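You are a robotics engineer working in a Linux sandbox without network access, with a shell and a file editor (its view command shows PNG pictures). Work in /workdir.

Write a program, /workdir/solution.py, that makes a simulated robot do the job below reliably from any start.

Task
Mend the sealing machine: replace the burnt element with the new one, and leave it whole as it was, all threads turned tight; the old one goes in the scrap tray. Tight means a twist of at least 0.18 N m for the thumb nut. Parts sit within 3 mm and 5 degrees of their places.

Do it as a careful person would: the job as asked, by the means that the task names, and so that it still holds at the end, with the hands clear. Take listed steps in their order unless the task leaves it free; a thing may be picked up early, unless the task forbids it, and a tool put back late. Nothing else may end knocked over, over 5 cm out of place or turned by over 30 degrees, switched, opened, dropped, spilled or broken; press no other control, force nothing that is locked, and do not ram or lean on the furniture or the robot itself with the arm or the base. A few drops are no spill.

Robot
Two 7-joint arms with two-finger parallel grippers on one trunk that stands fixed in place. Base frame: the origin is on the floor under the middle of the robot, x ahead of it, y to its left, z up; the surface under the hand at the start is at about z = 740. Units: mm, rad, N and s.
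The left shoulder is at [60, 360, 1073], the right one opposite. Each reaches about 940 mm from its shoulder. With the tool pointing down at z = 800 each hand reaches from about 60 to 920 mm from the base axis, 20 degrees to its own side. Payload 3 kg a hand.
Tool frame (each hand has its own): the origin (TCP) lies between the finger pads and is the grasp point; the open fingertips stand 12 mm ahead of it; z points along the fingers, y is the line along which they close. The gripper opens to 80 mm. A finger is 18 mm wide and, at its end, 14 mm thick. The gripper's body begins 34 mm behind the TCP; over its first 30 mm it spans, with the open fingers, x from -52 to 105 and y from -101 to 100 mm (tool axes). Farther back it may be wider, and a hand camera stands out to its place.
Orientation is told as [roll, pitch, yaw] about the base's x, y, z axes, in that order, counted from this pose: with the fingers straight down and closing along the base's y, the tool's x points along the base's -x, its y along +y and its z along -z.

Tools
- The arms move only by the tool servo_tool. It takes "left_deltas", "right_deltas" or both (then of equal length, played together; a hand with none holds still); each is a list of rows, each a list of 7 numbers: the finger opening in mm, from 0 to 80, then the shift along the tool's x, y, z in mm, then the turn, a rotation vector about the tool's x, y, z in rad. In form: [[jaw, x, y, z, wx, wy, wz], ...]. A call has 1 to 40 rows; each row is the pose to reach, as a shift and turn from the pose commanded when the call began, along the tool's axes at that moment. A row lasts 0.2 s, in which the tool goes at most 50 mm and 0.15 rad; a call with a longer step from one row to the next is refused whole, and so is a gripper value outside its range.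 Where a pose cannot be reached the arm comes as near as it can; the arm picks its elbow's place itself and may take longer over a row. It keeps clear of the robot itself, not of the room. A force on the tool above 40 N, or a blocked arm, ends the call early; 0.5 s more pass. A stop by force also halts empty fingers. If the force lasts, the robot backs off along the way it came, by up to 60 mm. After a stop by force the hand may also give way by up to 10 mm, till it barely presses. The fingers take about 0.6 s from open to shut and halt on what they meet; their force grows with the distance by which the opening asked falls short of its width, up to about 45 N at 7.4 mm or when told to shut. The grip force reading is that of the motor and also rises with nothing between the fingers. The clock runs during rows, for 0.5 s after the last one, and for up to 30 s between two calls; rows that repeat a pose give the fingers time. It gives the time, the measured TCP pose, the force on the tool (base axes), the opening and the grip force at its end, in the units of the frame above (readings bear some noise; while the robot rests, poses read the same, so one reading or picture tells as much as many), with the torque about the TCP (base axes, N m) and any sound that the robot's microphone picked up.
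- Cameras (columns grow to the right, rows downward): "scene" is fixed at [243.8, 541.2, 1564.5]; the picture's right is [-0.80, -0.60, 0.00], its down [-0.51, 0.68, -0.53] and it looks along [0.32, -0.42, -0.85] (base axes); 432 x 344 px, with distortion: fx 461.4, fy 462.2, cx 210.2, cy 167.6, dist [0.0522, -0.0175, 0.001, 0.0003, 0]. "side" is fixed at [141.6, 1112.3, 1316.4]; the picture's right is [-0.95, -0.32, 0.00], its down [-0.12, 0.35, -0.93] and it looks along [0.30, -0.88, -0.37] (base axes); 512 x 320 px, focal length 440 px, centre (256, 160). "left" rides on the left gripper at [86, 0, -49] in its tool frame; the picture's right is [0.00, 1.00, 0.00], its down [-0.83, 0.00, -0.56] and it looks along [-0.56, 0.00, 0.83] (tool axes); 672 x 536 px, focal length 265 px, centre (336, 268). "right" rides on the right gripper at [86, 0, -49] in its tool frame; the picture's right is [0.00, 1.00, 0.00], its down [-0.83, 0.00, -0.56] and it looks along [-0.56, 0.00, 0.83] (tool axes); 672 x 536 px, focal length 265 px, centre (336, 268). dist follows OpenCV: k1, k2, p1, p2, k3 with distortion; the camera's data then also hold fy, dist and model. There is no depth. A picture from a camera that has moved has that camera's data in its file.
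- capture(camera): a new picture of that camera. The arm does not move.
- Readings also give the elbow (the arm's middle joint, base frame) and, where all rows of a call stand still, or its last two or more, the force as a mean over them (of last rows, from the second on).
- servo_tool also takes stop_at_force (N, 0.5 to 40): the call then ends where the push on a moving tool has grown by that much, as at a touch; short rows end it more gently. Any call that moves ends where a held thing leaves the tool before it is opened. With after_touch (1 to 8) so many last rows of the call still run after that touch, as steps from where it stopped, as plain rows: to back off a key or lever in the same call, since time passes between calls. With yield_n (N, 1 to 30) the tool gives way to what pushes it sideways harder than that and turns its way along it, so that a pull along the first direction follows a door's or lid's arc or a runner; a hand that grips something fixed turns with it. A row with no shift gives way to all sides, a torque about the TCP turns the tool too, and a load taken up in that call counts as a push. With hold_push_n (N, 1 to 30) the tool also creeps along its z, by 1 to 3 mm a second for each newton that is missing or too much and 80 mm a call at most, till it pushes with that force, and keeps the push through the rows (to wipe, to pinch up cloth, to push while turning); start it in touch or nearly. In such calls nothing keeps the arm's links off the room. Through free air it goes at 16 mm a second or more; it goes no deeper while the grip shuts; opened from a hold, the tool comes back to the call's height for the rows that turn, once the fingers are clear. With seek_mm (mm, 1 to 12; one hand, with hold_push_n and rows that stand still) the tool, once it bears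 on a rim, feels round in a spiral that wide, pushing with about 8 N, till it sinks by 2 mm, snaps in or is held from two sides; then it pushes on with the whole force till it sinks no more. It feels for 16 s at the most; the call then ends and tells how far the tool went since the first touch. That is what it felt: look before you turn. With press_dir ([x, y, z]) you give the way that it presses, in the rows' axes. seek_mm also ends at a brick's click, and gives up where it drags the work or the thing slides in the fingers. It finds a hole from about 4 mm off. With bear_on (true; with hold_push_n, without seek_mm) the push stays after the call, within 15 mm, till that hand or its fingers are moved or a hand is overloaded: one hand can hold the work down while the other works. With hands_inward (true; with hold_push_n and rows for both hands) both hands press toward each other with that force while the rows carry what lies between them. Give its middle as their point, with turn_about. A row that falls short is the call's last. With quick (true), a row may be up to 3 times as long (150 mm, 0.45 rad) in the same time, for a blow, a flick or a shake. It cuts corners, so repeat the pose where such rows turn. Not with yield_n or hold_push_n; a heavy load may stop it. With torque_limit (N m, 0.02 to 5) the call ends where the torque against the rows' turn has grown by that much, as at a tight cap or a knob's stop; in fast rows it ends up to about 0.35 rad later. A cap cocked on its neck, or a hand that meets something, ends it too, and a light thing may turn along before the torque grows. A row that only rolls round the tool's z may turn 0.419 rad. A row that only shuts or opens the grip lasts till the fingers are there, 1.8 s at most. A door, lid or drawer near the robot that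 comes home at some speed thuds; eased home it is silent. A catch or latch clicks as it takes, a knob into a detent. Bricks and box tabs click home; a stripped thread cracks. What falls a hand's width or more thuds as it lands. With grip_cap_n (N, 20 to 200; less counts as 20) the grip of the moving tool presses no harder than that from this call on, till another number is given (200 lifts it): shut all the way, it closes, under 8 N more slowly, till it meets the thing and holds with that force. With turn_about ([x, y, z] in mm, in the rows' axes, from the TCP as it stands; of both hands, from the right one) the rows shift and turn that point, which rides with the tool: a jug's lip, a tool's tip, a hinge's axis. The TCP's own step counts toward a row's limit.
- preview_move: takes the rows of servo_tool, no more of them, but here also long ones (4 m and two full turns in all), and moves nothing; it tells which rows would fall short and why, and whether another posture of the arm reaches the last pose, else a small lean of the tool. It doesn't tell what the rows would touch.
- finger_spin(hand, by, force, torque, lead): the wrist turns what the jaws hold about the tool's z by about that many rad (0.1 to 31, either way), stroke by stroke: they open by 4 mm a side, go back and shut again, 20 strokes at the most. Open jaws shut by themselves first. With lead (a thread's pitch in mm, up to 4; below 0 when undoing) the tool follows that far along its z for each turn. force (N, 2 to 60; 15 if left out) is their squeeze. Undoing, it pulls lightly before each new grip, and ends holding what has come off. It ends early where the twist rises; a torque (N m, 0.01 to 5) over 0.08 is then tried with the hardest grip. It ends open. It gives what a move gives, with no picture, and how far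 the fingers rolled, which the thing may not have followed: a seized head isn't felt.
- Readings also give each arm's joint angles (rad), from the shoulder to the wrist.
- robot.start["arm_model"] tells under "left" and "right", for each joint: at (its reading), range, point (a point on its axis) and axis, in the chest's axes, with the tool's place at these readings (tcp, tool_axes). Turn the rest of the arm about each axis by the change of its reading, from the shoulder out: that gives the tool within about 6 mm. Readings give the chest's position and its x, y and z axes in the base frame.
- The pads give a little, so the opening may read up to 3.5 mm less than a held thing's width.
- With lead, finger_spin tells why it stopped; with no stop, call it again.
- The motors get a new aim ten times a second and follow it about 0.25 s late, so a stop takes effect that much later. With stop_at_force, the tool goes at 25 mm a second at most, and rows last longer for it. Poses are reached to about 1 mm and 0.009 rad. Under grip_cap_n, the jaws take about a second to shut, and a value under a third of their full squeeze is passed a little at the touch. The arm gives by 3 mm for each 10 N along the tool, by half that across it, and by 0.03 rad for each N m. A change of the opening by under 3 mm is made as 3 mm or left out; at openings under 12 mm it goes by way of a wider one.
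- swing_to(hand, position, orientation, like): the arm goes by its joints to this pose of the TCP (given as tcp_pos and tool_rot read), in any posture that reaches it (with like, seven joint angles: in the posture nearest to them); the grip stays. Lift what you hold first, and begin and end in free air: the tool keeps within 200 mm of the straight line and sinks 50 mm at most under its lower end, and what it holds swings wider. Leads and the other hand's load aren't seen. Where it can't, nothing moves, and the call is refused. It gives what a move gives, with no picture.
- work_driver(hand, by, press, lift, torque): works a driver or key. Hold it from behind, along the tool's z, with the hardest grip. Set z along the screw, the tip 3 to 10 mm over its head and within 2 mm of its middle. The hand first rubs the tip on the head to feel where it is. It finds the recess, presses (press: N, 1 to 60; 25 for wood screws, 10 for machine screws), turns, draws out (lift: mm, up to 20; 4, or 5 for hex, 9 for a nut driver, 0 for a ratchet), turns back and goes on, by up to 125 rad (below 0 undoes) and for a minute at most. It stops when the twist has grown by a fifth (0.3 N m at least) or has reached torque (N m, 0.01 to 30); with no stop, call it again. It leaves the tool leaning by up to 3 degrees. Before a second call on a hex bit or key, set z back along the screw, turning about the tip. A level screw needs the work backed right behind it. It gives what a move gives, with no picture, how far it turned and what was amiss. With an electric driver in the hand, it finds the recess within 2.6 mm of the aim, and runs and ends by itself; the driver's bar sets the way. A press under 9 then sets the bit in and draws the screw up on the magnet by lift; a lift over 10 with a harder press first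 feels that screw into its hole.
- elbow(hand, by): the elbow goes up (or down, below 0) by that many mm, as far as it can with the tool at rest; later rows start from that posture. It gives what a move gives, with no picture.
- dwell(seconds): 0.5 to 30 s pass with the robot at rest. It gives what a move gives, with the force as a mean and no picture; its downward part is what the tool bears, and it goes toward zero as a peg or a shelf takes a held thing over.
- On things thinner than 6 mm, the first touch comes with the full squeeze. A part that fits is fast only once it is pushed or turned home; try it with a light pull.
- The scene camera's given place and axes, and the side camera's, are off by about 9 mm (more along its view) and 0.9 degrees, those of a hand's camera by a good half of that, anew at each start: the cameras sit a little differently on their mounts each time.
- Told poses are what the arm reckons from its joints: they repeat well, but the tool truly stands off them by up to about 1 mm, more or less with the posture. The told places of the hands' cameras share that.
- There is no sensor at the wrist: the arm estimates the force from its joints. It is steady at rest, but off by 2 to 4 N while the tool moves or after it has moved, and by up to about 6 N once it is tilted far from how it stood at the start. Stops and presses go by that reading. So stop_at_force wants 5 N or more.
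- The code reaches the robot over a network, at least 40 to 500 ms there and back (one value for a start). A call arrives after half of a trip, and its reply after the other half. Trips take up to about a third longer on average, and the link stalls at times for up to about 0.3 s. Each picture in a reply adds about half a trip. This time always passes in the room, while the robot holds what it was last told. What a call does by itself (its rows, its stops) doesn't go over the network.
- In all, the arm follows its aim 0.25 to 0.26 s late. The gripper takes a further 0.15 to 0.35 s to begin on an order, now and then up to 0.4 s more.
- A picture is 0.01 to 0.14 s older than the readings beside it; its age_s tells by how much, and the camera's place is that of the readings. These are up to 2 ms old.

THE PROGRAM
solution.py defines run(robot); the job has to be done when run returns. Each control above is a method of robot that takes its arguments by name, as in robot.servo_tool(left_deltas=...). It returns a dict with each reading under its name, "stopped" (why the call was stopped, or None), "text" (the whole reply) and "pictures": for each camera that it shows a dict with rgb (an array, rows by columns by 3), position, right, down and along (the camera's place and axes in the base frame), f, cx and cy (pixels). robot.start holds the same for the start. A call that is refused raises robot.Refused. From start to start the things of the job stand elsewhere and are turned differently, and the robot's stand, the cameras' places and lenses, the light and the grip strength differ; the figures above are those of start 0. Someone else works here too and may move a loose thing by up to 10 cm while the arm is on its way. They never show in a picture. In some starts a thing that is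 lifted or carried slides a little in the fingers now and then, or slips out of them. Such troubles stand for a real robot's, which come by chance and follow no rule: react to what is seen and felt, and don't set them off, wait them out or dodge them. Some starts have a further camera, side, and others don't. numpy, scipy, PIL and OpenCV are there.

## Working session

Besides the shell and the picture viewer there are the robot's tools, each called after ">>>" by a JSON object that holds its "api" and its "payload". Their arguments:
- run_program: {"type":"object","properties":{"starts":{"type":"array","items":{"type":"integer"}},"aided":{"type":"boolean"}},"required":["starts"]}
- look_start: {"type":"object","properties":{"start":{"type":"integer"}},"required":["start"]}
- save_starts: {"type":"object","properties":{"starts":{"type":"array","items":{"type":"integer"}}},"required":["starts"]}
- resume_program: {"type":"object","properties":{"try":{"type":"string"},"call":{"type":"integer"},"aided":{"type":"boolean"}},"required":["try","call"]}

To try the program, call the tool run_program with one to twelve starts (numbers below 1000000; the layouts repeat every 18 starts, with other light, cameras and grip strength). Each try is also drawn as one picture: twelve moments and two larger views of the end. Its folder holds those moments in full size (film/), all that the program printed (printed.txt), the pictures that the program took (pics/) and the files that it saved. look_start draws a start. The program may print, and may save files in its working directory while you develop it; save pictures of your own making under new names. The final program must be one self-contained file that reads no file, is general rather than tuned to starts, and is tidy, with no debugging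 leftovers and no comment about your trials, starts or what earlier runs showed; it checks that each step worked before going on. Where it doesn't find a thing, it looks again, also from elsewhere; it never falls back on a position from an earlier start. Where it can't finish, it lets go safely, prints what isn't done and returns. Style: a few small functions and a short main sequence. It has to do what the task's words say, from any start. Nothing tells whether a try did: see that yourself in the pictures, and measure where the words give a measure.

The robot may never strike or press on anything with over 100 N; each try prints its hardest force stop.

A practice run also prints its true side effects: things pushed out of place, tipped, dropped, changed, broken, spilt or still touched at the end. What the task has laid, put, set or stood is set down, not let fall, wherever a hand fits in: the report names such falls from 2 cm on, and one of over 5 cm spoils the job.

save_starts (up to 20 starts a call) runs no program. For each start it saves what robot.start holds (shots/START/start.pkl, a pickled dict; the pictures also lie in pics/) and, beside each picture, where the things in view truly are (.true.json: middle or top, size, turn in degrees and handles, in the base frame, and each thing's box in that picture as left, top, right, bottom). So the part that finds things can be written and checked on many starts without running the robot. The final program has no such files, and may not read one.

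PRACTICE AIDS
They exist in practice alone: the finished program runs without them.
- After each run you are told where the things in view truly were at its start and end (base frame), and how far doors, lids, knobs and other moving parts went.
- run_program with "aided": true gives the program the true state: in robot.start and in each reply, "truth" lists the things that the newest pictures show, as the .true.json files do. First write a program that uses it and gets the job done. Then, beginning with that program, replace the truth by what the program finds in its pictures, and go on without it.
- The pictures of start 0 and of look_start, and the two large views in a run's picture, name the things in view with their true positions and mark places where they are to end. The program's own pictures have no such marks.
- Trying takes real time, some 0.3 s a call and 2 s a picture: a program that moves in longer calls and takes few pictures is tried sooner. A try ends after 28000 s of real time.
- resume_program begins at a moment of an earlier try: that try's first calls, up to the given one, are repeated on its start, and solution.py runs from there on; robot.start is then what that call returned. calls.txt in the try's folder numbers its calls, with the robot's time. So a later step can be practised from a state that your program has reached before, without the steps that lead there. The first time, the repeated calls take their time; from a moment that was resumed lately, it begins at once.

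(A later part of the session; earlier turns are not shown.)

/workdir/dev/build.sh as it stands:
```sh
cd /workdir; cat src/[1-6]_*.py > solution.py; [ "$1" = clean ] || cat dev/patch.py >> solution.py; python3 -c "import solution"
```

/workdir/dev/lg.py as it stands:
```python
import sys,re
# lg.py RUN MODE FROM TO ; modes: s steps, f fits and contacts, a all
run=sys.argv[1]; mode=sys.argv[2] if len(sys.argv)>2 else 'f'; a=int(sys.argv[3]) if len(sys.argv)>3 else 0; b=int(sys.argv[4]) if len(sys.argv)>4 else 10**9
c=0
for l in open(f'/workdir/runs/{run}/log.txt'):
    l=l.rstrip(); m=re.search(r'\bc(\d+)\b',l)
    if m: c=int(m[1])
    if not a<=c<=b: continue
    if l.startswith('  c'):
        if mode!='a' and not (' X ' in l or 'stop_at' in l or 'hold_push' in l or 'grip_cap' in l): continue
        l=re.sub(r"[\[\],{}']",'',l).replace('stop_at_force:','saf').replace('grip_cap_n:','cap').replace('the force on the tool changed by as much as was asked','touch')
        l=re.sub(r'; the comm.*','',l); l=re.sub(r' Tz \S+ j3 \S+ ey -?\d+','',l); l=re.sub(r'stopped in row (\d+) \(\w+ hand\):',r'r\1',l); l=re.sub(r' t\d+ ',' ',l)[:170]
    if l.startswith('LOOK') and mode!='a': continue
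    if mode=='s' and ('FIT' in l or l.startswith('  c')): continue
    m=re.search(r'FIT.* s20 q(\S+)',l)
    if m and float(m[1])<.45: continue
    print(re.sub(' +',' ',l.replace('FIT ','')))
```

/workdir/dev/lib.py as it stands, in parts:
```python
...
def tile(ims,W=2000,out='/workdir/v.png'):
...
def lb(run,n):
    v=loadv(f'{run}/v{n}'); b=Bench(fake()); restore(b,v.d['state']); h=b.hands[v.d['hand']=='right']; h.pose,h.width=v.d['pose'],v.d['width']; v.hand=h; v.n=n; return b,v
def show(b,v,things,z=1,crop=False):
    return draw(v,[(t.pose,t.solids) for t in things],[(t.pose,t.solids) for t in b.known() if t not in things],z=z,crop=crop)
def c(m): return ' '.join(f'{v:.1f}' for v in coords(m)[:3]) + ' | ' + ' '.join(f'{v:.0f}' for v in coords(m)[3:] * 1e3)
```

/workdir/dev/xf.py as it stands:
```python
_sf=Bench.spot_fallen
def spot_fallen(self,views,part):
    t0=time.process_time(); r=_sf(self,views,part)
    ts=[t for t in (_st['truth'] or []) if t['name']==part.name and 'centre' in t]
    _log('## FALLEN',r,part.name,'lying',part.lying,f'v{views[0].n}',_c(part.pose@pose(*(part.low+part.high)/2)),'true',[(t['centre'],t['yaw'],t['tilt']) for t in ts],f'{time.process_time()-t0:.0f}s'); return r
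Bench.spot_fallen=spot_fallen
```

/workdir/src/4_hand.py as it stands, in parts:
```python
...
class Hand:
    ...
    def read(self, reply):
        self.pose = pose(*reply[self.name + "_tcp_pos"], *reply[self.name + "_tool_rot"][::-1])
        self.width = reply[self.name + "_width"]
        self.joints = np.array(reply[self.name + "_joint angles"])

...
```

View /workdir/v.png

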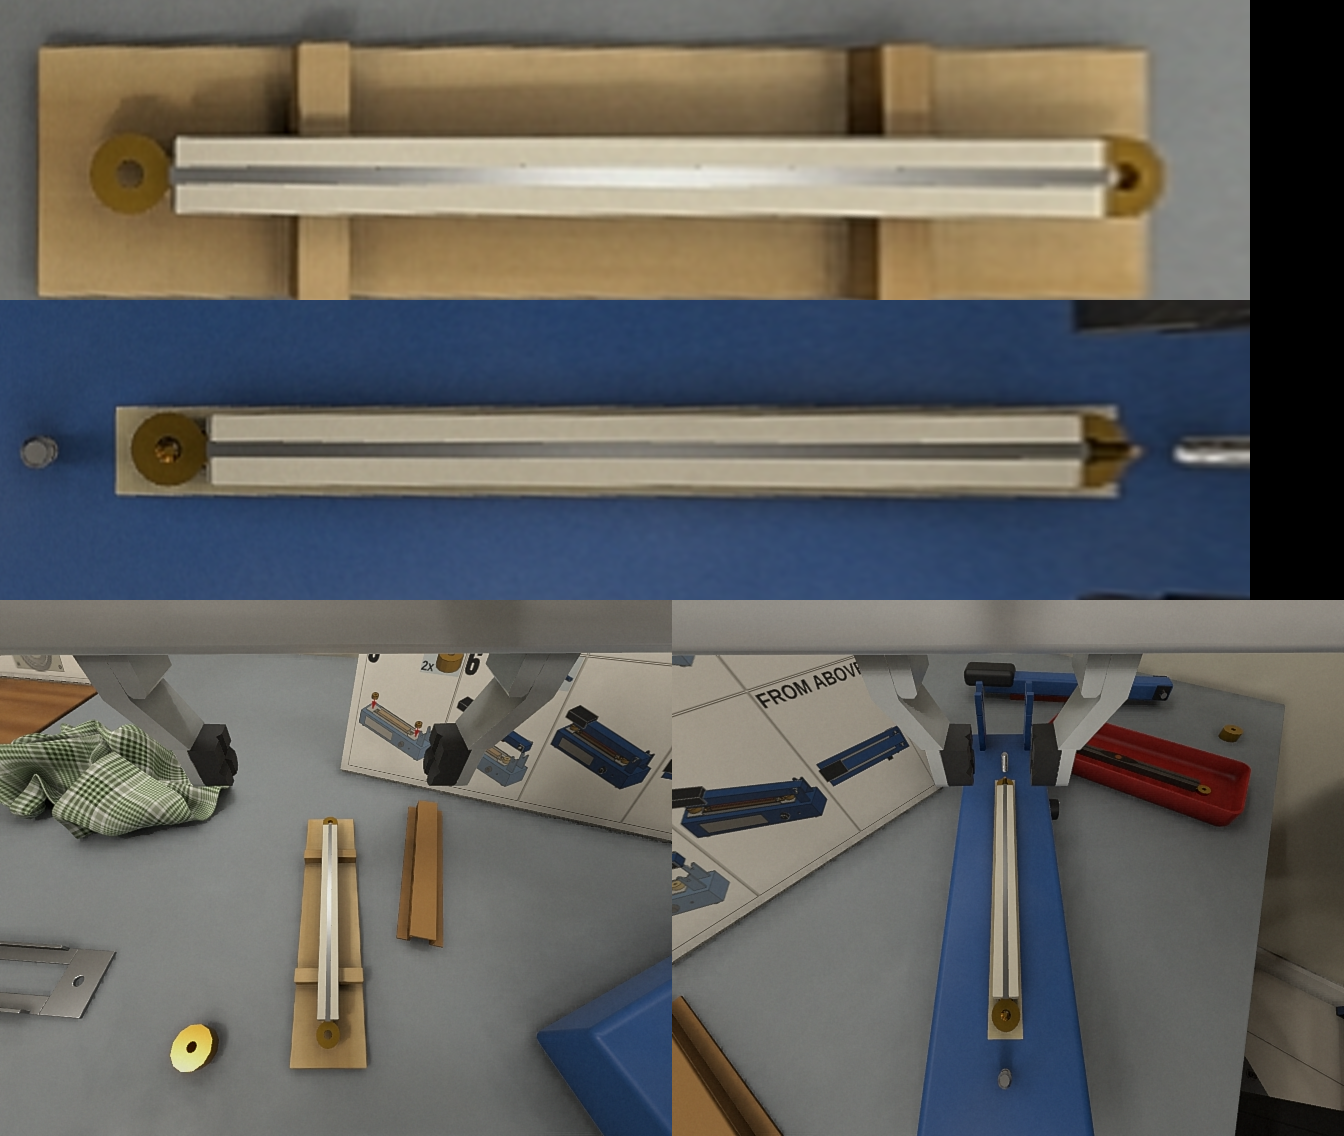

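```bash
cd /workdir; for r in 118 123 124; do echo "#### $r"; python3 dev/lg.py 051_start$r s | grep -B4 -A8 TROUBLE | cut -c1-130 | head -60; done
```

```text
#### 118
== tighten thumb nut c492 t1357 cpu98
 -> tighten machine -117.0 0.0 5.0 | 0 0 0
== refit press arm c513 t1414 cpu100
== take press arm c521 t1430 cpu102
!! TROUBLE take a part slipped out of the right hand
 -> take right 5.7 0.0 -25.3 | 0 0 -0
!! TROUBLE refit a part slipped out of the right hand
 -> refit right 5.7 0.0 -25.3 | 0 0 -0
== refit press arm c537 t1460 cpu102
== park press arm c537 t1460 cpu102
== look_round press arm c542 t1471 cpu103
## FALLEN True press arm lying 0 v110 740.8 -404.7 762.2 | 676 -4 -6 true [] 20s
 -> look_round None 751.4 -396.4 739.5 | 676 -4 -6
== take press arm c553 t1493 cpu124
== retrieve press arm c553 t1493 cpu124
#### 123
== take tape cover c313 t788 cpu80
 -> take left -0.4 0.0 -15.7 | -0 0 -0
== set_down tape cover c330 t819 cpu81
 -> set_down machine 0.0 0.0 0.0 | -0 0 0
!! TROUBLE refit the tape cover does not sit right
 -> refit machine -2.1 1.3 0.3 | -0 0 0
== refit tape cover c348 t855 cpu85
== take tape cover c355 t874 cpu87
 -> take left -0.4 0.0 -16.1 | 0 0 0
== set_down tape cover c371 t898 cpu89
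 -> set_down machine 0.0 -0.0 0.0 | 0 0 0
 -> refit machine 0.0 0.0 0.0 | 0 0 0
== refit clamp frame c388 t923 cpu93
#### 124
 -> set_down None 551.5 278.5 740.0 | 760 0 0
 -> park None 551.3 278.8 740.0 | 760 -0 -0
== park clamp frame c159 t489 cpu41
== take clamp frame c163 t494 cpu42
!! TROUBLE take a part slipped out of the left hand
 -> take left 28.1 0.0 -13.4 | 0 0 -0
!! TROUBLE park a part slipped out of the left hand
 -> park left 28.1 0.0 -13.4 | 0 0 -0
== park clamp frame c176 t518 cpu44
== look_round clamp frame c180 t528 cpu44
## FALLEN True clamp frame lying 0 v39 642.9 15.3 815.2 | 703 37 -324 true [] 28s
 -> look_round None 643.8 14.0 810.4 | 703 37 -324
== take clamp frame c191 t550 cpu73
== retrieve clamp frame c191 t550 cpu73
 -> retrieve left 1.1 -0.1 -15.5 | 11 4 -1
--
== refit clamp frame c358 t912 cpu93
== take clamp frame c365 t928 cpu94
 -> take left 28.6 0.0 -14.1 | 0 0 0
== set_down clamp frame c382 t966 cpu95
!! TROUBLE set_down the clamp frame has swung in the fingers
 -> set_down left 27.4 0.0 -22.0 | -2 126 2
!! TROUBLE refit the clamp frame has swung in the fingers
 -> refit left 27.4 0.0 -22.0 | -2 126 2
== refit clamp frame c387 t979 cpu98
== park clamp frame c387 t979 cpu98
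== set_down clamp frame c387 t979 cpu99
 -> set_down None 523.0 598.4 740.0 | 1566 0 0
 -> park None 522.8 598.1 740.0 | 1576 -1 0
== take clamp frame c412 t1037 cpu102
 -> take left 28.0 0.0 -14.0 | -0 0 0
--
 -> set_down machine -117.0 0.0 5.0 | 0 0 0
 -> refit machine -117.0 0.0 5.0 | 0 0 0
== refit thumb nut c501 t1290 cpu112
== take thumb nut c508 t1309 cpu114
!! TROUBLE take a part slipped out of the right hand
 -> take right 0.0 0.0 -14.5 | -0 0 0
!! TROUBLE refit a part slipped out of the right hand
 -> refit right 0.0 0.0 -14.5 | -0 0 0
== refit thumb nut c526 t1339 cpu115
== park thumb nut c526 t1339 cpu115
== look_round thumb nut c531 t1350 cpu115
## FALLEN True thumb nut lying 0 v108 509.2 -385.8 745.4 | 1 -0 0 true [] 2s
 -> look_round None 509.2 -385.8 739.4 | 1 -0 0
== take thumb nut c542 t1368 cpu118
== retrieve thumb nut c542 t1368 cpu118
```

```bash
cd /workdir; sh dev/build.sh; cat dev/xf.py >> solution.py; python3 -c "import solution"
```

```text
(no output)
```

>>> {"api": "run_program", "payload": {"starts": [130,131,132,133,134,135,136,137,138,139,140,141]}}

```text
start 130: the program ran to its end; ended at 1607 s after 582 calls; force stops 0; side effects: none; picture: runs/059_start130/film.png
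truly, at the start (base frame, mm): sealing machine middle [648.0, 54.0, 795.0], turned -133.0 degrees; new element middle [670.0, 373.0, 760.0], turned -21.0 degrees; tape cover middle [666.0, 65.0, 804.0], turned -133.0 degrees; clamp frame middle [666.0, 65.0, 805.0], turned -133.0 degrees; press arm middle [657.0, 55.0, 834.0], turned -133.0 degrees; thumb nut middle [746.0, 151.0, 809.0], turned -133.0 degrees; thumb nut middle [587.0, -21.0, 809.0], turned -133.0 degrees; burnt element middle [666.0, 65.0, 802.0], turned -133.0 degrees; scrap tray top [650.0, -236.0, 744.0], turned 78.0 degrees; scrap tray middle [650.0, -236.0, 752.0], turned -102.0 degrees; spares rest middle [670.0, 373.0, 748.0], turned -111.0 degrees; leaflet middle [922.0, 112.0, 873.0], turned -86.0 degrees
truly, at the end (base frame, mm): sealing machine middle [649.0, 54.0, 795.0], turned -133.0 degrees; new element middle [667.0, 64.0, 802.0], turned -133.0 degrees; tape cover middle [668.0, 64.0, 804.0], turned -133.0 degrees; clamp frame middle [667.0, 64.0, 805.0], turned -133.0 degrees; press arm middle [658.0, 56.0, 834.0], turned -133.0 degrees; thumb nut middle [747.0, 150.0, 809.0], turned -11.0 degrees; thumb nut middle [587.0, -21.0, 808.0], turned -59.0 degrees; burnt element middle [650.0, -237.0, 748.0], turned 168.0 degrees; scrap tray top [650.0, -236.0, 744.0], turned 78.0 degrees

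start 131: the program ran to its end; ended at 1556 s after 647 calls; force stops 0; side effects: none; picture: runs/059_start131/film.png
truly, at the start (base frame, mm): sealing machine middle [416.0, 94.0, 795.0], turned -98.0 degrees; new element middle [379.0, 352.0, 760.0], turned -20.0 degrees; tape cover middle [424.0, 113.0, 804.0], turned -98.0 degrees; clamp frame middle [424.0, 113.0, 805.0], turned -98.0 degrees; press arm middle [423.0, 100.0, 834.0], turned -98.0 degrees; thumb nut middle [440.0, 229.0, 809.0], turned -98.0 degrees; thumb nut middle [408.0, -3.0, 809.0], turned -98.0 degrees; burnt element middle [424.0, 113.0, 802.0], turned -98.0 degrees; scrap tray top [450.0, -226.0, 744.0], turned 67.0 degrees; leaflet middle [723.0, 23.0, 873.0], turned -85.0 degrees; spares rest middle [379.0, 352.0, 748.0], turned -110.0 degrees; scrap tray middle [450.0, -226.0, 752.0], turned -113.0 degrees
truly, at the end (base frame, mm): sealing machine middle [416.0, 95.0, 795.0], turned -98.0 degrees; new element middle [426.0, 114.0, 802.0], turned -98.0 degrees; tape cover middle [426.0, 112.0, 804.0], turned -98.0 degrees; clamp frame middle [426.0, 114.0, 805.0], turned -98.0 degrees; press arm middle [423.0, 100.0, 834.0], turned -98.0 degrees; thumb nut middle [442.0, 229.0, 809.0], turned 28.0 degrees; thumb nut middle [408.0, -2.0, 808.0], turned -37.0 degrees; burnt element middle [449.0, -227.0, 748.0], turned 157.0 degrees; scrap tray top [450.0, -226.0, 744.0], turned 67.0 degrees; spares rest middle [379.0, 352.0, 748.0], turned -110.0 degrees; scrap tray middle [450.0, -226.0, 752.0], turned -113.0 degrees

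start 132: the program ran to its end; ended at 1733 s after 657 calls; force stops 0; side effects: none; picture: runs/059_start132/film.png
truly, at the start (base frame, mm): sealing machine middle [585.0, -12.0, 795.0], turned -109.0 degrees; new element middle [599.0, 243.0, 760.0], turned -8.0 degrees; tape cover middle [597.0, 4.0, 804.0], turned -109.0 degrees; clamp frame middle [597.0, 4.0, 805.0], turned -109.0 degrees; press arm middle [593.0, -8.0, 834.0], turned -109.0 degrees; thumb nut middle [636.0, 115.0, 809.0], turned -109.0 degrees; thumb nut middle [558.0, -106.0, 809.0], turned -109.0 degrees; burnt element middle [597.0, 4.0, 802.0], turned -109.0 degrees; scrap tray top [552.0, -324.0, 744.0], turned 104.0 degrees; spares rest middle [599.0, 243.0, 748.0], turned -98.0 degrees; scrap tray middle [552.0, -324.0, 752.0], turned -76.0 degrees; tea towel middle [724.0, 519.0, 763.0], its own corners [[787.0, 621.0, 774.0], [672.0, 603.0, 741.0], [717.0, 472.0, 798.0], [821.0, 456.0, 745.0]], 26% lying open; leaflet middle [845.0, -84.0, 873.0], turned -85.0 degrees
truly, at the end (base frame, mm): sealing machine middle [584.0, -12.0, 795.0], turned -110.0 degrees; new element middle [597.0, 4.0, 802.0], turned 70.0 degrees; tape cover middle [597.0, 4.0, 804.0], turned -110.0 degrees; clamp frame middle [598.0, 5.0, 805.0], turned -110.0 degrees; press arm middle [591.0, -7.0, 834.0], turned -109.0 degrees; thumb nut middle [636.0, 115.0, 809.0], turned 143.0 degrees; burnt element middle [553.0, -325.0, 748.0], turned -166.0 degrees; scrap tray top [552.0, -324.0, 744.0], turned 104.0 degrees; scrap tray middle [552.0, -324.0, 752.0], turned -76.0 degrees; spares rest middle [599.0, 243.0, 748.0], turned -98.0 degrees
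Trying again: the thumb nut is not where it was.
Trying again: the thumb nut is not where it was.

start 133: the program ran to its end; ended at 1878 s after 683 calls; force stops 0; side effects: none; picture: runs/059_start133/film.png
truly, at the start (base frame, mm): sealing machine middle [548.0, 14.0, 795.0], turned -115.0 degrees; new element middle [541.0, 327.0, 760.0], turned -4.0 degrees; tape cover middle [562.0, 30.0, 804.0], turned -115.0 degrees; clamp frame middle [562.0, 30.0, 805.0], turned -115.0 degrees; press arm middle [557.0, 18.0, 834.0], turned -115.0 degrees; thumb nut middle [612.0, 136.0, 809.0], turned -115.0 degrees; thumb nut middle [513.0, -76.0, 809.0], turned -115.0 degrees; burnt element middle [562.0, 30.0, 802.0], turned -115.0 degrees; scrap tray top [512.0, -224.0, 744.0], turned 89.0 degrees; spares rest middle [541.0, 327.0, 748.0], turned -94.0 degrees; scrap tray middle [512.0, -224.0, 752.0], turned -91.0 degrees; leaflet middle [806.0, 80.0, 873.0], turned -88.0 degrees
truly, at the end (base frame, mm): sealing machine middle [547.0, 14.0, 795.0], turned -115.0 degrees; new element middle [561.0, 30.0, 802.0], turned -115.0 degrees; tape cover middle [562.0, 30.0, 804.0], turned -115.0 degrees; clamp frame middle [562.0, 29.0, 805.0], turned -115.0 degrees; press arm middle [555.0, 19.0, 834.0], turned -115.0 degrees; thumb nut middle [610.0, 136.0, 809.0], turned 10.0 degrees; thumb nut middle [512.0, -76.0, 808.0], turned -119.0 degrees; burnt element middle [523.0, -226.0, 748.0], turned 179.0 degrees; scrap tray top [512.0, -224.0, 744.0], turned 89.0 degrees; spares rest middle [541.0, 327.0, 748.0], turned -94.0 degrees; scrap tray middle [512.0, -224.0, 752.0], turned -91.0 degrees
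Trying again: the tape cover does not sit right.

start 134: the program ran to its end; ended at 1528 s after 574 calls; force stops 0; side effects: none; picture: runs/059_start134/film.png
truly, at the start (base frame, mm): sealing machine middle [471.0, 30.0, 795.0], turned -122.0 degrees; new element middle [564.0, 287.0, 760.0], turned 7.0 degrees; tape cover middle [486.0, 44.0, 804.0], turned -122.0 degrees; clamp frame middle [486.0, 44.0, 805.0], turned -122.0 degrees; press arm middle [479.0, 33.0, 834.0], turned -122.0 degrees; thumb nut middle [548.0, 143.0, 809.0], turned -122.0 degrees; thumb nut middle [424.0, -55.0, 809.0], turned -122.0 degrees; burnt element middle [486.0, 44.0, 802.0], turned -122.0 degrees; scrap tray top [511.0, -275.0, 744.0], turned 60.0 degrees; spares rest middle [564.0, 287.0, 748.0], turned -83.0 degrees; scrap tray middle [511.0, -275.0, 752.0], turned -120.0 degrees; leaflet middle [825.0, 89.0, 873.0], turned -91.0 degrees
truly, at the end (base frame, mm): sealing machine middle [469.0, 31.0, 795.0], turned -122.0 degrees; new element middle [485.0, 45.0, 802.0], turned -122.0 degrees; tape cover middle [485.0, 45.0, 804.0], turned -122.0 degrees; clamp frame middle [486.0, 45.0, 805.0], turned -122.0 degrees; press arm middle [477.0, 34.0, 834.0], turned -122.0 degrees; thumb nut middle [546.0, 145.0, 809.0], turned 1.0 degrees; thumb nut middle [423.0, -54.0, 808.0], turned -58.0 degrees; burnt element middle [510.0, -275.0, 748.0], turned 150.0 degrees; scrap tray top [511.0, -275.0, 744.0], turned 60.0 degrees; scrap tray middle [511.0, -275.0, 752.0], turned -120.0 degrees; spares rest middle [564.0, 287.0, 748.0], turned -83.0 degrees

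start 135: the program ran to its end; ended at 1613 s after 656 calls; force stops 0; side effects: none; picture: runs/059_start135/film.png
truly, at the start (base frame, mm): sealing machine middle [354.0, 21.0, 795.0], turned -90.0 degrees; new element middle [391.0, 347.0, 760.0], turned -17.0 degrees; tape cover middle [360.0, 41.0, 804.0], turned -90.0 degrees; clamp frame middle [360.0, 41.0, 805.0], turned -90.0 degrees; press arm middle [360.0, 28.0, 834.0], turned -90.0 degrees; thumb nut middle [360.0, 158.0, 809.0], turned -90.0 degrees; thumb nut middle [360.0, -76.0, 809.0], turned -90.0 degrees; burnt element middle [360.0, 41.0, 802.0], turned -90.0 degrees; scrap tray top [440.0, -238.0, 744.0], turned 95.0 degrees; scrap tray middle [440.0, -238.0, 752.0], turned -85.0 degrees; leaflet middle [738.0, 32.0, 873.0], turned -79.0 degrees
truly, at the end (base frame, mm): sealing machine middle [353.0, 21.0, 795.0], turned -91.0 degrees; new element middle [360.0, 41.0, 802.0], turned -91.0 degrees; tape cover middle [361.0, 40.0, 804.0], turned -91.0 degrees; clamp frame middle [361.0, 41.0, 805.0], turned -91.0 degrees; press arm middle [359.0, 27.0, 834.0], turned -91.0 degrees; thumb nut middle [362.0, 158.0, 809.0], turned 26.0 degrees; thumb nut middle [358.0, -76.0, 809.0], turned -43.0 degrees; burnt element middle [438.0, -239.0, 748.0], turned -175.0 degrees; scrap tray top [440.0, -238.0, 744.0], turned 95.0 degrees; spares rest middle [391.0, 347.0, 748.0], turned -107.0 degrees; scrap tray middle [440.0, -238.0, 752.0], turned -85.0 degrees
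Trying again: the tape cover is not where it was.
Trying again: the tape cover is not where it was.

start 136: the program ran to its end; ended at 1451 s after 585 calls; force stops 0; side effects: none; picture: runs/059_start136/film.png
truly, at the start (base frame, mm): sealing machine middle [664.0, 33.0, 795.0], turned -102.0 degrees; new element middle [522.0, 291.0, 760.0], turned -25.0 degrees; tape cover middle [674.0, 51.0, 804.0], turned -102.0 degrees; clamp frame middle [674.0, 51.0, 805.0], turned -102.0 degrees; press arm middle [672.0, 38.0, 834.0], turned -102.0 degrees; thumb nut middle [698.0, 166.0, 809.0], turned -102.0 degrees; thumb nut middle [651.0, -64.0, 809.0], turned -102.0 degrees; burnt element middle [674.0, 51.0, 802.0], turned -102.0 degrees; scrap tray top [583.0, -291.0, 744.0], turned 107.0 degrees; scrap tray middle [583.0, -291.0, 752.0], turned -73.0 degrees; spares rest middle [522.0, 291.0, 748.0], turned -115.0 degrees; leaflet middle [874.0, 84.0, 873.0], turned -88.0 degrees
truly, at the end (base frame, mm): sealing machine middle [664.0, 33.0, 795.0], turned -102.0 degrees; new element middle [675.0, 52.0, 802.0], turned -102.0 degrees; tape cover middle [675.0, 51.0, 804.0], turned -102.0 degrees; clamp frame middle [675.0, 51.0, 805.0], turned -102.0 degrees; press arm middle [672.0, 38.0, 834.0], turned -101.0 degrees; thumb nut middle [698.0, 166.0, 809.0], turned -32.0 degrees; thumb nut middle [651.0, -63.0, 808.0], turned -48.0 degrees; burnt element middle [584.0, -293.0, 748.0], turned -163.0 degrees; scrap tray top [583.0, -291.0, 744.0], turned 107.0 degrees; spares rest middle [522.0, 291.0, 748.0], turned -115.0 degrees; scrap tray middle [583.0, -291.0, 752.0], turned -73.0 degrees

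start 137: the program ran to its end; ended at 1724 s after 698 calls; force stops 0; side effects: none; picture: runs/059_start137/film.png
truly, at the start (base frame, mm): sealing machine middle [478.0, 46.0, 795.0], turned -101.0 degrees; new element middle [500.0, 321.0, 760.0], turned 10.0 degrees; tape cover middle [488.0, 65.0, 804.0], turned -101.0 degrees; clamp frame middle [488.0, 65.0, 805.0], turned -101.0 degrees; press arm middle [485.0, 52.0, 834.0], turned -101.0 degrees; thumb nut middle [509.0, 180.0, 809.0], turned -101.0 degrees; thumb nut middle [466.0, -50.0, 809.0], turned -101.0 degrees; burnt element middle [488.0, 65.0, 802.0], turned -101.0 degrees; scrap tray top [515.0, -300.0, 744.0], turned 72.0 degrees; scrap tray middle [515.0, -300.0, 752.0], turned -108.0 degrees; spares rest middle [500.0, 321.0, 748.0], turned -80.0 degrees; leaflet middle [834.0, -22.0, 873.0], turned -90.0 degrees
truly, at the end (base frame, mm): sealing machine middle [478.0, 47.0, 795.0], turned -100.0 degrees; new element middle [488.0, 65.0, 802.0], turned -100.0 degrees; tape cover middle [487.0, 64.0, 804.0], turned -100.0 degrees; clamp frame middle [488.0, 65.0, 805.0], turned 80.0 degrees; press arm middle [485.0, 52.0, 834.0], turned -101.0 degrees; thumb nut middle [508.0, 180.0, 809.0], turned 17.0 degrees; thumb nut middle [466.0, -50.0, 808.0], turned -39.0 degrees; burnt element middle [513.0, -300.0, 748.0], turned 162.0 degrees; scrap tray top [515.0, -300.0, 744.0], turned 72.0 degrees; spares rest middle [500.0, 321.0, 748.0], turned -80.0 degrees; scrap tray middle [515.0, -300.0, 752.0], turned -108.0 degrees
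Trying again: the clamp frame is not where it was.
Trying again: the clamp frame is not where it was.
Trying again: the fingers cannot get at the clamp frame.

start 138: the program ran to its end; ended at 1916 s after 752 calls; force stops 0; side effects: none; picture: runs/059_start138/film.png
truly, at the start (base frame, mm): sealing machine middle [574.0, 4.0, 795.0], turned -113.0 degrees; new element middle [599.0, 348.0, 760.0], turned 14.0 degrees; tape cover middle [588.0, 20.0, 804.0], turned -113.0 degrees; clamp frame middle [588.0, 20.0, 805.0], turned -113.0 degrees; press arm middle [583.0, 8.0, 834.0], turned -113.0 degrees; thumb nut middle [633.0, 128.0, 809.0], turned -113.0 degrees; thumb nut middle [543.0, -88.0, 809.0], turned -113.0 degrees; burnt element middle [588.0, 20.0, 802.0], turned -113.0 degrees; scrap tray top [595.0, -250.0, 744.0], turned 89.0 degrees; scrap tray middle [595.0, -250.0, 752.0], turned -91.0 degrees; spares rest middle [599.0, 348.0, 748.0], turned -76.0 degrees; leaflet middle [928.0, 47.0, 873.0], turned -102.0 degrees
truly, at the end (base frame, mm): sealing machine middle [574.0, 4.0, 795.0], turned -113.0 degrees; new element middle [588.0, 20.0, 802.0], turned -113.0 degrees; tape cover middle [587.0, 19.0, 804.0], turned -113.0 degrees; clamp frame middle [588.0, 20.0, 805.0], turned -112.0 degrees; press arm middle [582.0, 8.0, 834.0], turned -113.0 degrees; thumb nut middle [632.0, 128.0, 809.0], turned 100.0 degrees; burnt element middle [594.0, -250.0, 748.0], turned 178.0 degrees; scrap tray top [595.0, -250.0, 744.0], turned 89.0 degrees; spares rest middle [599.0, 348.0, 748.0], turned -76.0 degrees; scrap tray middle [595.0, -250.0, 752.0], turned -91.0 degrees
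Trying again: a part slipped out of the left hand.
Trying again: the tape cover does not sit right.

start 139: the program ran to its end; ended at 1599 s after 616 calls; force stops 0; side effects: none; picture: runs/059_start139/film.png
truly, at the start (base frame, mm): sealing machine middle [542.0, 6.0, 795.0], turned -57.0 degrees; new element middle [555.0, 320.0, 760.0], turned 11.0 degrees; tape cover middle [537.0, 26.0, 804.0], turned -57.0 degrees; clamp frame middle [537.0, 26.0, 805.0], turned -57.0 degrees; press arm middle [544.0, 15.0, 834.0], turned -57.0 degrees; thumb nut middle [473.0, 124.0, 809.0], turned -57.0 degrees; thumb nut middle [600.0, -72.0, 809.0], turned -57.0 degrees; burnt element middle [537.0, 26.0, 802.0], turned -57.0 degrees; scrap tray top [507.0, -225.0, 744.0], turned 90.0 degrees; scrap tray middle [507.0, -225.0, 752.0], turned -90.0 degrees; leaflet middle [815.0, 125.0, 873.0], turned -99.0 degrees; spares rest middle [555.0, 320.0, 748.0], turned -79.0 degrees
truly, at the end (base frame, mm): sealing machine middle [542.0, 6.0, 795.0], turned -57.0 degrees; new element middle [536.0, 26.0, 802.0], turned -57.0 degrees; tape cover middle [536.0, 27.0, 804.0], turned -57.0 degrees; clamp frame middle [536.0, 28.0, 805.0], turned -57.0 degrees; press arm middle [543.0, 15.0, 834.0], turned -57.0 degrees; thumb nut middle [472.0, 124.0, 809.0], turned 65.0 degrees; thumb nut middle [600.0, -71.0, 808.0], turned 2.0 degrees; burnt element middle [495.0, -226.0, 748.0], turned -180.0 degrees; scrap tray top [507.0, -225.0, 744.0], turned 90.0 degrees; scrap tray middle [507.0, -225.0, 752.0], turned -90.0 degrees; spares rest middle [555.0, 320.0, 748.0], turned -79.0 degrees
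Trying again: a part slipped out of the right hand.

start 140: the program ran to its end; ended at 1485 s after 560 calls; force stops 0; side effects: none; picture: runs/059_start140/film.png
truly, at the start (base frame, mm): sealing machine middle [568.0, 13.0, 795.0], turned -87.0 degrees; new element middle [552.0, 357.0, 760.0], turned 15.0 degrees; tape cover middle [573.0, 34.0, 804.0], turned -87.0 degrees; clamp frame middle [573.0, 34.0, 805.0], turned -87.0 degrees; press arm middle [573.0, 21.0, 834.0], turned -87.0 degrees; thumb nut middle [566.0, 150.0, 809.0], turned -87.0 degrees; thumb nut middle [579.0, -83.0, 809.0], turned -87.0 degrees; burnt element middle [573.0, 34.0, 802.0], turned -87.0 degrees; scrap tray top [506.0, -242.0, 744.0], turned 91.0 degrees; leaflet middle [810.0, 48.0, 873.0], turned -102.0 degrees; scrap tray middle [506.0, -242.0, 752.0], turned -89.0 degrees; spares rest middle [552.0, 357.0, 748.0], turned -75.0 degrees
truly, at the end (base frame, mm): sealing machine middle [568.0, 15.0, 795.0], turned -87.0 degrees; new element middle [573.0, 34.0, 802.0], turned -87.0 degrees; tape cover middle [574.0, 35.0, 804.0], turned -87.0 degrees; clamp frame middle [574.0, 35.0, 805.0], turned -87.0 degrees; press arm middle [573.0, 22.0, 834.0], turned -87.0 degrees; thumb nut middle [567.0, 152.0, 809.0], turned 42.0 degrees; thumb nut middle [579.0, -82.0, 808.0], turned -33.0 degrees; burnt element middle [496.0, -244.0, 748.0], turned -179.0 degrees; scrap tray top [506.0, -242.0, 744.0], turned 91.0 degrees; scrap tray middle [506.0, -242.0, 752.0], turned -89.0 degrees; spares rest middle [552.0, 357.0, 748.0], turned -75.0 degrees

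start 141: the program ran to its end; ended at 1654 s after 598 calls; force stops 0; side effects: none; picture: runs/059_start141/film.png
truly, at the start (base frame, mm): sealing machine middle [635.0, 7.0, 795.0], turned -142.0 degrees; new element middle [608.0, 375.0, 760.0], turned 16.0 degrees; tape cover middle [655.0, 14.0, 804.0], turned -142.0 degrees; clamp frame middle [655.0, 14.0, 805.0], turned -142.0 degrees; press arm middle [645.0, 6.0, 834.0], turned -142.0 degrees; thumb nut middle [747.0, 87.0, 809.0], turned -142.0 degrees; thumb nut middle [563.0, -58.0, 809.0], turned -142.0 degrees; burnt element middle [655.0, 14.0, 802.0], turned -142.0 degrees; scrap tray top [638.0, -247.0, 744.0], turned 70.0 degrees; scrap tray middle [638.0, -247.0, 752.0], turned -110.0 degrees; spares rest middle [608.0, 375.0, 748.0], turned -74.0 degrees
truly, at the end (base frame, mm): sealing machine middle [635.0, 7.0, 795.0], turned -142.0 degrees; new element middle [655.0, 14.0, 802.0], turned -142.0 degrees; tape cover middle [654.0, 14.0, 804.0], turned -142.0 degrees; clamp frame middle [655.0, 14.0, 805.0], turned -142.0 degrees; press arm middle [645.0, 6.0, 834.0], turned -142.0 degrees; thumb nut middle [746.0, 87.0, 809.0], turned -78.0 degrees; thumb nut middle [562.0, -58.0, 808.0], turned -84.0 degrees; burnt element middle [639.0, -247.0, 748.0], turned 160.0 degrees; scrap tray top [638.0, -247.0, 744.0], turned 70.0 degrees; spares rest middle [608.0, 375.0, 748.0], turned -74.0 degrees
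```

```bash
cd /workdir; cat dev/fin.py | head -40; python3 dev/lg.py 059_start133 a | awk '/== refit tape cover/{f=1} f{print} /== refit clamp/{if(f)exit}' | cut -c1-150 | sed -n '20,75p'
```

```text
import sys,glob,pickle,os,re,numpy as np
for d in sorted(glob.glob('/workdir/runs/'+sys.argv[1])):
    n=1; T=[]
    while os.path.exists(f'{d}/v{n}.pkl'): T.append(pickle.load(open(f'{d}/v{n}.pkl','rb'))['truth'] or []); n+=1
    def rel(name,Ts):
        o=[]
        for ts in Ts:
            m=[t for t in ts if t['name']=='sealing machine' and 'centre' in t]; p=[t for t in ts if t['name']==name and 'centre' in t]
            if m and p:
                a=np.radians(m[0]['yaw']); r=np.subtract(p[0]['centre'],m[0]['centre']); o.append([r[0]*np.cos(a)+r[1]*np.sin(a),-r[0]*np.sin(a)+r[1]*np.cos(a),r[2]])
        return np.mean(o,0) if o else np.full(3,np.nan)
    print(d.split('/')[-1],'|'.join(f"{k.split()[-1]} "+' '.join(f'{x:4.1f}' for x in rel(k,T[-8:] if k!='press arm' else T[-1:])-rel(k.replace('new','burnt') if k!='new element' else 'tape cover',T[:8])) for k in ('tape cover','clamp frame','press arm')))
 v66 tape cover s3 q0.94 at 401.9 123.3 739.9 | -1571 -0 -0 d -0.0 0.0 -0.0 | -0 -0 0
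 c294 l n3 401.2 122.7 880.2 -1.572 -0.002 0.002 w 40.7 F 1.6 -1.0 1.9
 c295 l n5 401.5 123.1 821.8 -1.572 -0.002 0.002 w 40.7 F 0.8 -1.1 -0.9
LOOK v67 c296 left 401.5 123.1 821.8 | -1572 -2 2
 v67 tape cover s3 q0.93 at 401.6 123.2 739.8 | -1571 -0 -0 d 0.1 -0.2 -0.0 | 0 -0 0
 c297 l n24 saf 8 401.9 123.2 756.6 -1.572 0.005 -0.003 w 40.7 F 1.0 0.2 1.9
LOOK v68 c298 left 401.9 123.2 756.6 | -1572 5 -3
 v68 tape cover s3 q0.74 at 401.6 123.6 740.2 | -1571 -1 -0 d -0.4 -0.0 0.4 | -1 -1 -0
 c299 l n3 401.2 124.1 756.7 -1.572 0.005 -0.003 w 40.7 F 1.7 -0.5 0.2
 c300 l n3 401.9 123.0 756.5 -1.572 0.005 -0.003 w 40.7 F 0.8 -1.4 0.1
 c301 l n3 401.0 124.0 756.7 -1.564 0.005 -0.003 w 40.7 F 0.8 -0.8 -1.0
 c302 l n3 402.2 123.6 755.9 -1.573 0.005 -0.004 w 40.7 F 1.3 -0.9 -0.9
 c303 l n2 cap 20 402.2 123.6 755.9 -1.573 0.005 -0.004 w 20.5 F 1.3 -0.9 -0.9
 c304 l n6 saf 18 402.0 123.7 758.8 -1.573 0.005 -0.004 w 20.5 F 0.2 -2.0 -1.7
 c305 l n7 401.9 123.7 770.8 -1.573 0.005 -0.004 w 20.5 F 0.4 -0.2 -2.5
 c306 l n8 401.8 123.2 900.4 -1.572 0.007 -0.003 w 20.5 F 1.1 -0.6 -0.9
 -> take left 0.1 0.0 -15.7 | -0 0 -0
== set_down tape cover c306 t859 cpu74
 c307 l n7 562.0 28.8 899.5 -2.018 -0.003 0.003 w 20.5 F 0.9 0.1 -0.7
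LOOK v69 c308 left 562.0 28.8 899.5 | -2018 -3 3
 v69 tape cover s2 q0.71 at 561.8 28.6 884.4 | -2020 -14 5 d 0.1 -0.1 0.6 | -2 -11 2
 c309 l n16 saf 10 560.7 28.6 833.8 -2.007 0.009 0.0 w 20.5 F -0.1 0.9 0.7
LOOK v70 c310 left 560.7 28.6 833.8 | -2007 9 0
 v70 tape cover s2 q0.70 at 560.5 28.6 818.7 | -2009 -3 2 d 0.0 -0.0 -0.0 | -0 -1 0
 c311 l n4 saf 10 561.4 27.7 827.6 -2.007 0.014 -0.007 w 20.5 F 0.3 0.1 -0.3
 c312 l n3 561.8 29.1 826.6 -2.007 0.014 -0.007 w 20.5 F 1.8 -0.6 -0.8
 c313 l n3 561.5 27.7 827.6 -2.016 0.014 -0.007 w 20.5 F 1.0 -0.4 -0.9
 c314 l n3 560.8 28.5 827.3 -2.007 0.014 -0.007 w 20.5 F 0.0 -0.5 -1.5
 c315 l n3 562.3 28.4 826.9 -2.007 0.014 -0.007 w 20.5 F -0.1 -0.2 -1.3
 c316 l n3 561.3 27.9 826.9 -2.016 0.014 -0.007 w 20.5 F 0.5 0.5 -2.5
 c317 l n24 saf 6 561.5 28.0 822.7 -2.017 0.007 -0.005 w 20.5 F 1.4 0.2 -0.1 X r7 touch
 c318 l n2 hold_push_n: 8 seek_mm: 3 558.8 26.3 812.9 -2.006 0.016 0.005 w 20.5 F 3.3 0.1 0.2 X the left tool went since the first touch: -2.8 -2.3 -0
 c319 l n2 cap 20 558.7 26.2 812.9 -2.006 0.016 0.005 w 30.4 F 2.3 0.5 0.3
 c320 l n6 558.3 26.6 843.1 -2.006 0.016 0.005 w 30.4 F -0.7 -1.7 -1.4
 -> set_down machine 0.0 -0.0 0.0 | 0 0 0
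 c321 l n6 558.4 25.9 899.5 -2.006 0.016 0.005 w 30.4 F 1.0 0.9 -1.3
 c322 l n3 560.4 28.7 900.5 -2.014 -0.003 0.002 w 30.4 F 1.2 0.8 -0.7
LOOK v71 c323 left 560.4 28.7 900.5 | -2014 -3 2
 v71 machine s3 q0.36 at 559.8 25.6 798.1 | -2012 1 0 d 3.1 -0.2 0.1 | 0 1 0
 v71 machine s1 q0.32 at 559.9 25.9 798.0 | -2011 1 -0 d -0.4 0.0 -0.0 | 0 1 -0
 v71 machine s20 q0.47 at 558.5 25.6 794.5 | -2008 -13 13 d -20.8 -1.4 -3.5 | -17 -13 13
 v71 machine s20 q0.47 at 558.5 25.6 794.5 | -2008 -13 13 d 11.5 -0.1 -3.5 | -16 -13 13
 v71 machine s20 q0.47 at 558.5 25.6 794.5 | -2008 -13 13 d 0.9 -1.2 -3.5 | 3 -14 13
 v71 machine s3 q0.45 at 558.4 26.1 797.9 | -2008 1 -0 d -0.5 -0.3 -0.1 | 0 1 -0
 v71 machine s1 q0.36 at 559.8 25.7 797.9 | -2011 1 -0 d -0.2 1.5 0.0 | -3 1 -0
 v71 tape cover s3 q0.90 at 558.3 26.2 798.1 | -2011 -0 0 d 0.2 -1.6 0.1 | 0 -0 0
 -> refit machine 0.0 0.0 0.0 | 0 0 0
== refit clamp frame c323 t894 cpu78Traceback (most recent call last):
  File "/workdir/dev/lg.py", line 17, in <module>
    print(re.sub(' +',' ',l.replace('FIT ','')))
    ~~~~~^^^^^^^^^^^^^^^^^^^^^^^^^^^^^^^^^^^^^^^
BrokenPipeError: [Errno 32] Broken pipe
```

```bash
cd /workdir; python3 dev/lg.py 059_start133 f 240 400 2>/dev/null | grep -E "machine s[13] |==|TROUB|element s3|cover s3|seek" | cut -c1-130 | head -70; python3 - <<'E'
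exec(open('dev/lib.py').read())
ims=[]
for n in (70,71):
    b,v=lb('059_start133',n); print(n,c(b.machine.pose))
    ims.append(show(b,v,[b.machine,b.cover] ,z=3,crop=False)[300:1500,700:1350])
tile(ims)
E
```

```text
 v55 burnt element s3 q0.94 at 522.9 -225.6 744.0 | -21 -0 -0 d 1.0 0.1 0.0 | 3 -0 -0
== refit new element c247 t732 cpu69
 v57 machine s3 q0.89 at 561.6 28.8 798.1 | -2011 -1 0 d 1.2 -0.0 0.1 | -8 -1 0
 v57 machine s1 q0.87 at 561.6 28.8 798.2 | -2011 -2 0 d 0.0 -0.0 0.1 | -0 -1 0
 v57 machine s3 q0.93 at 561.6 28.8 798.1 | -2011 -1 0 d 0.0 0.0 0.1 | 0 -1 0
 v57 machine s1 q0.88 at 561.6 28.8 798.2 | -2011 -2 0 d -0.0 -0.0 0.1 | -0 -1 -0
== take new element c254 t746 cpu70
 v58 new element s3 q0.87 at 542.0 325.3 756.0 | -83 -0 0 d -0.3 -0.5 0.0 | 1 -0 -0
 v58 new element s3 q0.88 at 541.9 325.3 756.0 | -82 -0 0 d -0.0 0.0 0.0 | 0 -0 -0
 v59 new element s3 q0.91 at 541.2 325.7 756.2 | -82 -0 0 d -0.7 0.3 0.1 | 0 -0 -0
 v60 new element s3 q0.76 at 541.1 325.5 756.3 | -82 -0 0 d -0.1 -0.2 0.2 | -0 0 0
== set_down new element c268 t778 cpu71
 v63 machine s3 q0.66 at 561.3 28.6 798.3 | -2012 -1 -0 d 0.3 -0.2 0.3 | -1 -1 -0
 v63 machine s1 q0.82 at 561.4 29.0 798.4 | -2012 -2 -0 d -0.4 -0.0 0.1 | 0 -1 0
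 v63 machine s3 q0.58 at 561.2 28.5 798.3 | -2012 -1 -0 d 0.5 0.0 0.3 | 0 -1 -0
 v63 machine s1 q0.80 at 561.4 29.0 798.4 | -2012 -2 -0 d -0.5 -0.0 0.1 | -0 -1 -0
 v63 new element s3 q0.82 at 561.6 28.2 798.0 | -2011 -0 -0 d 0.6 0.5 0.0 | 1 -0 -0
== refit tape cover c281 t805 cpu72
 v65 machine s3 q0.61 at 561.1 28.0 798.2 | -2012 -0 -0 d 1.0 0.2 0.2 | 0 -0 -0
 v65 machine s1 q0.79 at 561.2 28.3 798.3 | -2012 -1 -0 d -0.4 -0.0 0.1 | -0 -0 0
 v65 machine s3 q0.61 at 561.1 28.0 798.2 | -2012 -0 -1 d 0.3 0.0 0.2 | 0 -0 -1
 v65 machine s1 q0.79 at 561.2 28.3 798.3 | -2012 -1 -0 d -0.3 -0.0 0.1 | -0 -0 0
== take tape cover c288 t822 cpu73
 v66 tape cover s3 q0.94 at 401.9 123.3 739.9 | -1571 -0 -0 d -0.3 0.4 -0.0 | -0 -0 0
 v66 tape cover s3 q0.94 at 401.9 123.3 739.9 | -1571 -0 -0 d -0.0 0.0 -0.0 | -0 -0 0
 v67 tape cover s3 q0.93 at 401.6 123.2 739.8 | -1571 -0 -0 d 0.1 -0.2 -0.0 | 0 -0 0
 v68 tape cover s3 q0.74 at 401.6 123.6 740.2 | -1571 -1 -0 d -0.4 -0.0 0.4 | -1 -1 -0
== set_down tape cover c306 t859 cpu74
 c318 l n2 hold_push_n: 8 seek_mm: 3 558.8 26.3 812.9 -2.006 0.016 0.005 w 20.5 F 3.3 0.1 0.2 X the left tool went since the first
 v71 machine s3 q0.36 at 559.8 25.6 798.1 | -2012 1 0 d 3.1 -0.2 0.1 | 0 1 0
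 v71 machine s1 q0.32 at 559.9 25.9 798.0 | -2011 1 -0 d -0.4 0.0 -0.0 | 0 1 -0
 v71 machine s3 q0.45 at 558.4 26.1 797.9 | -2008 1 -0 d -0.5 -0.3 -0.1 | 0 1 -0
 v71 machine s1 q0.36 at 559.8 25.7 797.9 | -2011 1 -0 d -0.2 1.5 0.0 | -3 1 -0
 v71 tape cover s3 q0.90 at 558.3 26.2 798.1 | -2011 -0 0 d 0.2 -1.6 0.1 | 0 -0 0
== refit clamp frame c323 t894 cpu78
 v73 machine s3 q0.57 at 561.4 28.5 798.2 | -2012 -1 0 d -3.2 0.2 0.2 | -1 -1 0
 v73 machine s1 q0.90 at 561.4 28.5 798.3 | -2012 -2 0 d -0.0 0.0 0.1 | 0 -1 0
 v73 machine s3 q0.57 at 561.4 28.5 798.2 | -2012 -1 0 d 0.0 -0.0 0.2 | -0 -1 0
 v73 machine s1 q0.90 at 561.4 28.5 798.3 | -2012 -2 0 d -0.0 0.0 0.1 | 0 -1 0
== take clamp frame c330 t914 cpu79
== set_down clamp frame c345 t947 cpu80
 c354 l n2 hold_push_n: 8 seek_mm: 3 572.7 52.9 813.5 -2.002 0.002 0.002 w 47.9 F 0.3 -1.7 -1.8 X the left tool went since the fir
 v79 machine s3 q0.58 at 561.0 28.2 798.2 | -2010 -0 1 d 0.4 -0.3 0.2 | 2 -0 1
 v79 machine s1 q0.90 at 561.1 28.6 798.2 | -2011 -1 1 d -0.4 -0.0 -0.0 | -1 -1 -0
 v79 machine s3 q0.58 at 561.0 28.2 798.2 | -2010 -0 1 d 0.4 0.0 0.2 | 1 -0 1
 v79 machine s1 q0.90 at 561.1 28.6 798.2 | -2011 -1 1 d -0.4 -0.0 -0.0 | -1 -1 -0
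 v79 tape cover s3 q0.75 at 558.9 25.7 798.1 | -2006 0 0 d 3.5 -0.8 0.1 | 6 0 0
== park clamp frame c359 t978 cpu82
== take clamp frame c363 t988 cpu83
 v81 machine s3 q0.64 at 561.1 28.1 798.2 | -2009 -1 1 d 0.5 0.2 0.2 | 2 -1 1
 v81 machine s1 q0.91 at 561.2 28.5 798.2 | -2011 -2 0 d -0.4 -0.1 0.0 | -1 -1 -0
 v81 machine s3 q0.65 at 561.1 28.1 798.2 | -2009 -1 1 d 0.4 0.1 0.2 | 1 -1 1
 v81 machine s1 q0.90 at 561.2 28.5 798.2 | -2010 -2 0 d -0.4 -0.1 0.0 | -1 -1 -0
== set_down clamp frame c375 t1015 cpu86
== refit tape cover c397 t1060 cpu87
70 561.2 28.3 798.0 | -2012 0 0
71 561.2 28.3 798.0 | -2012 0 0
```

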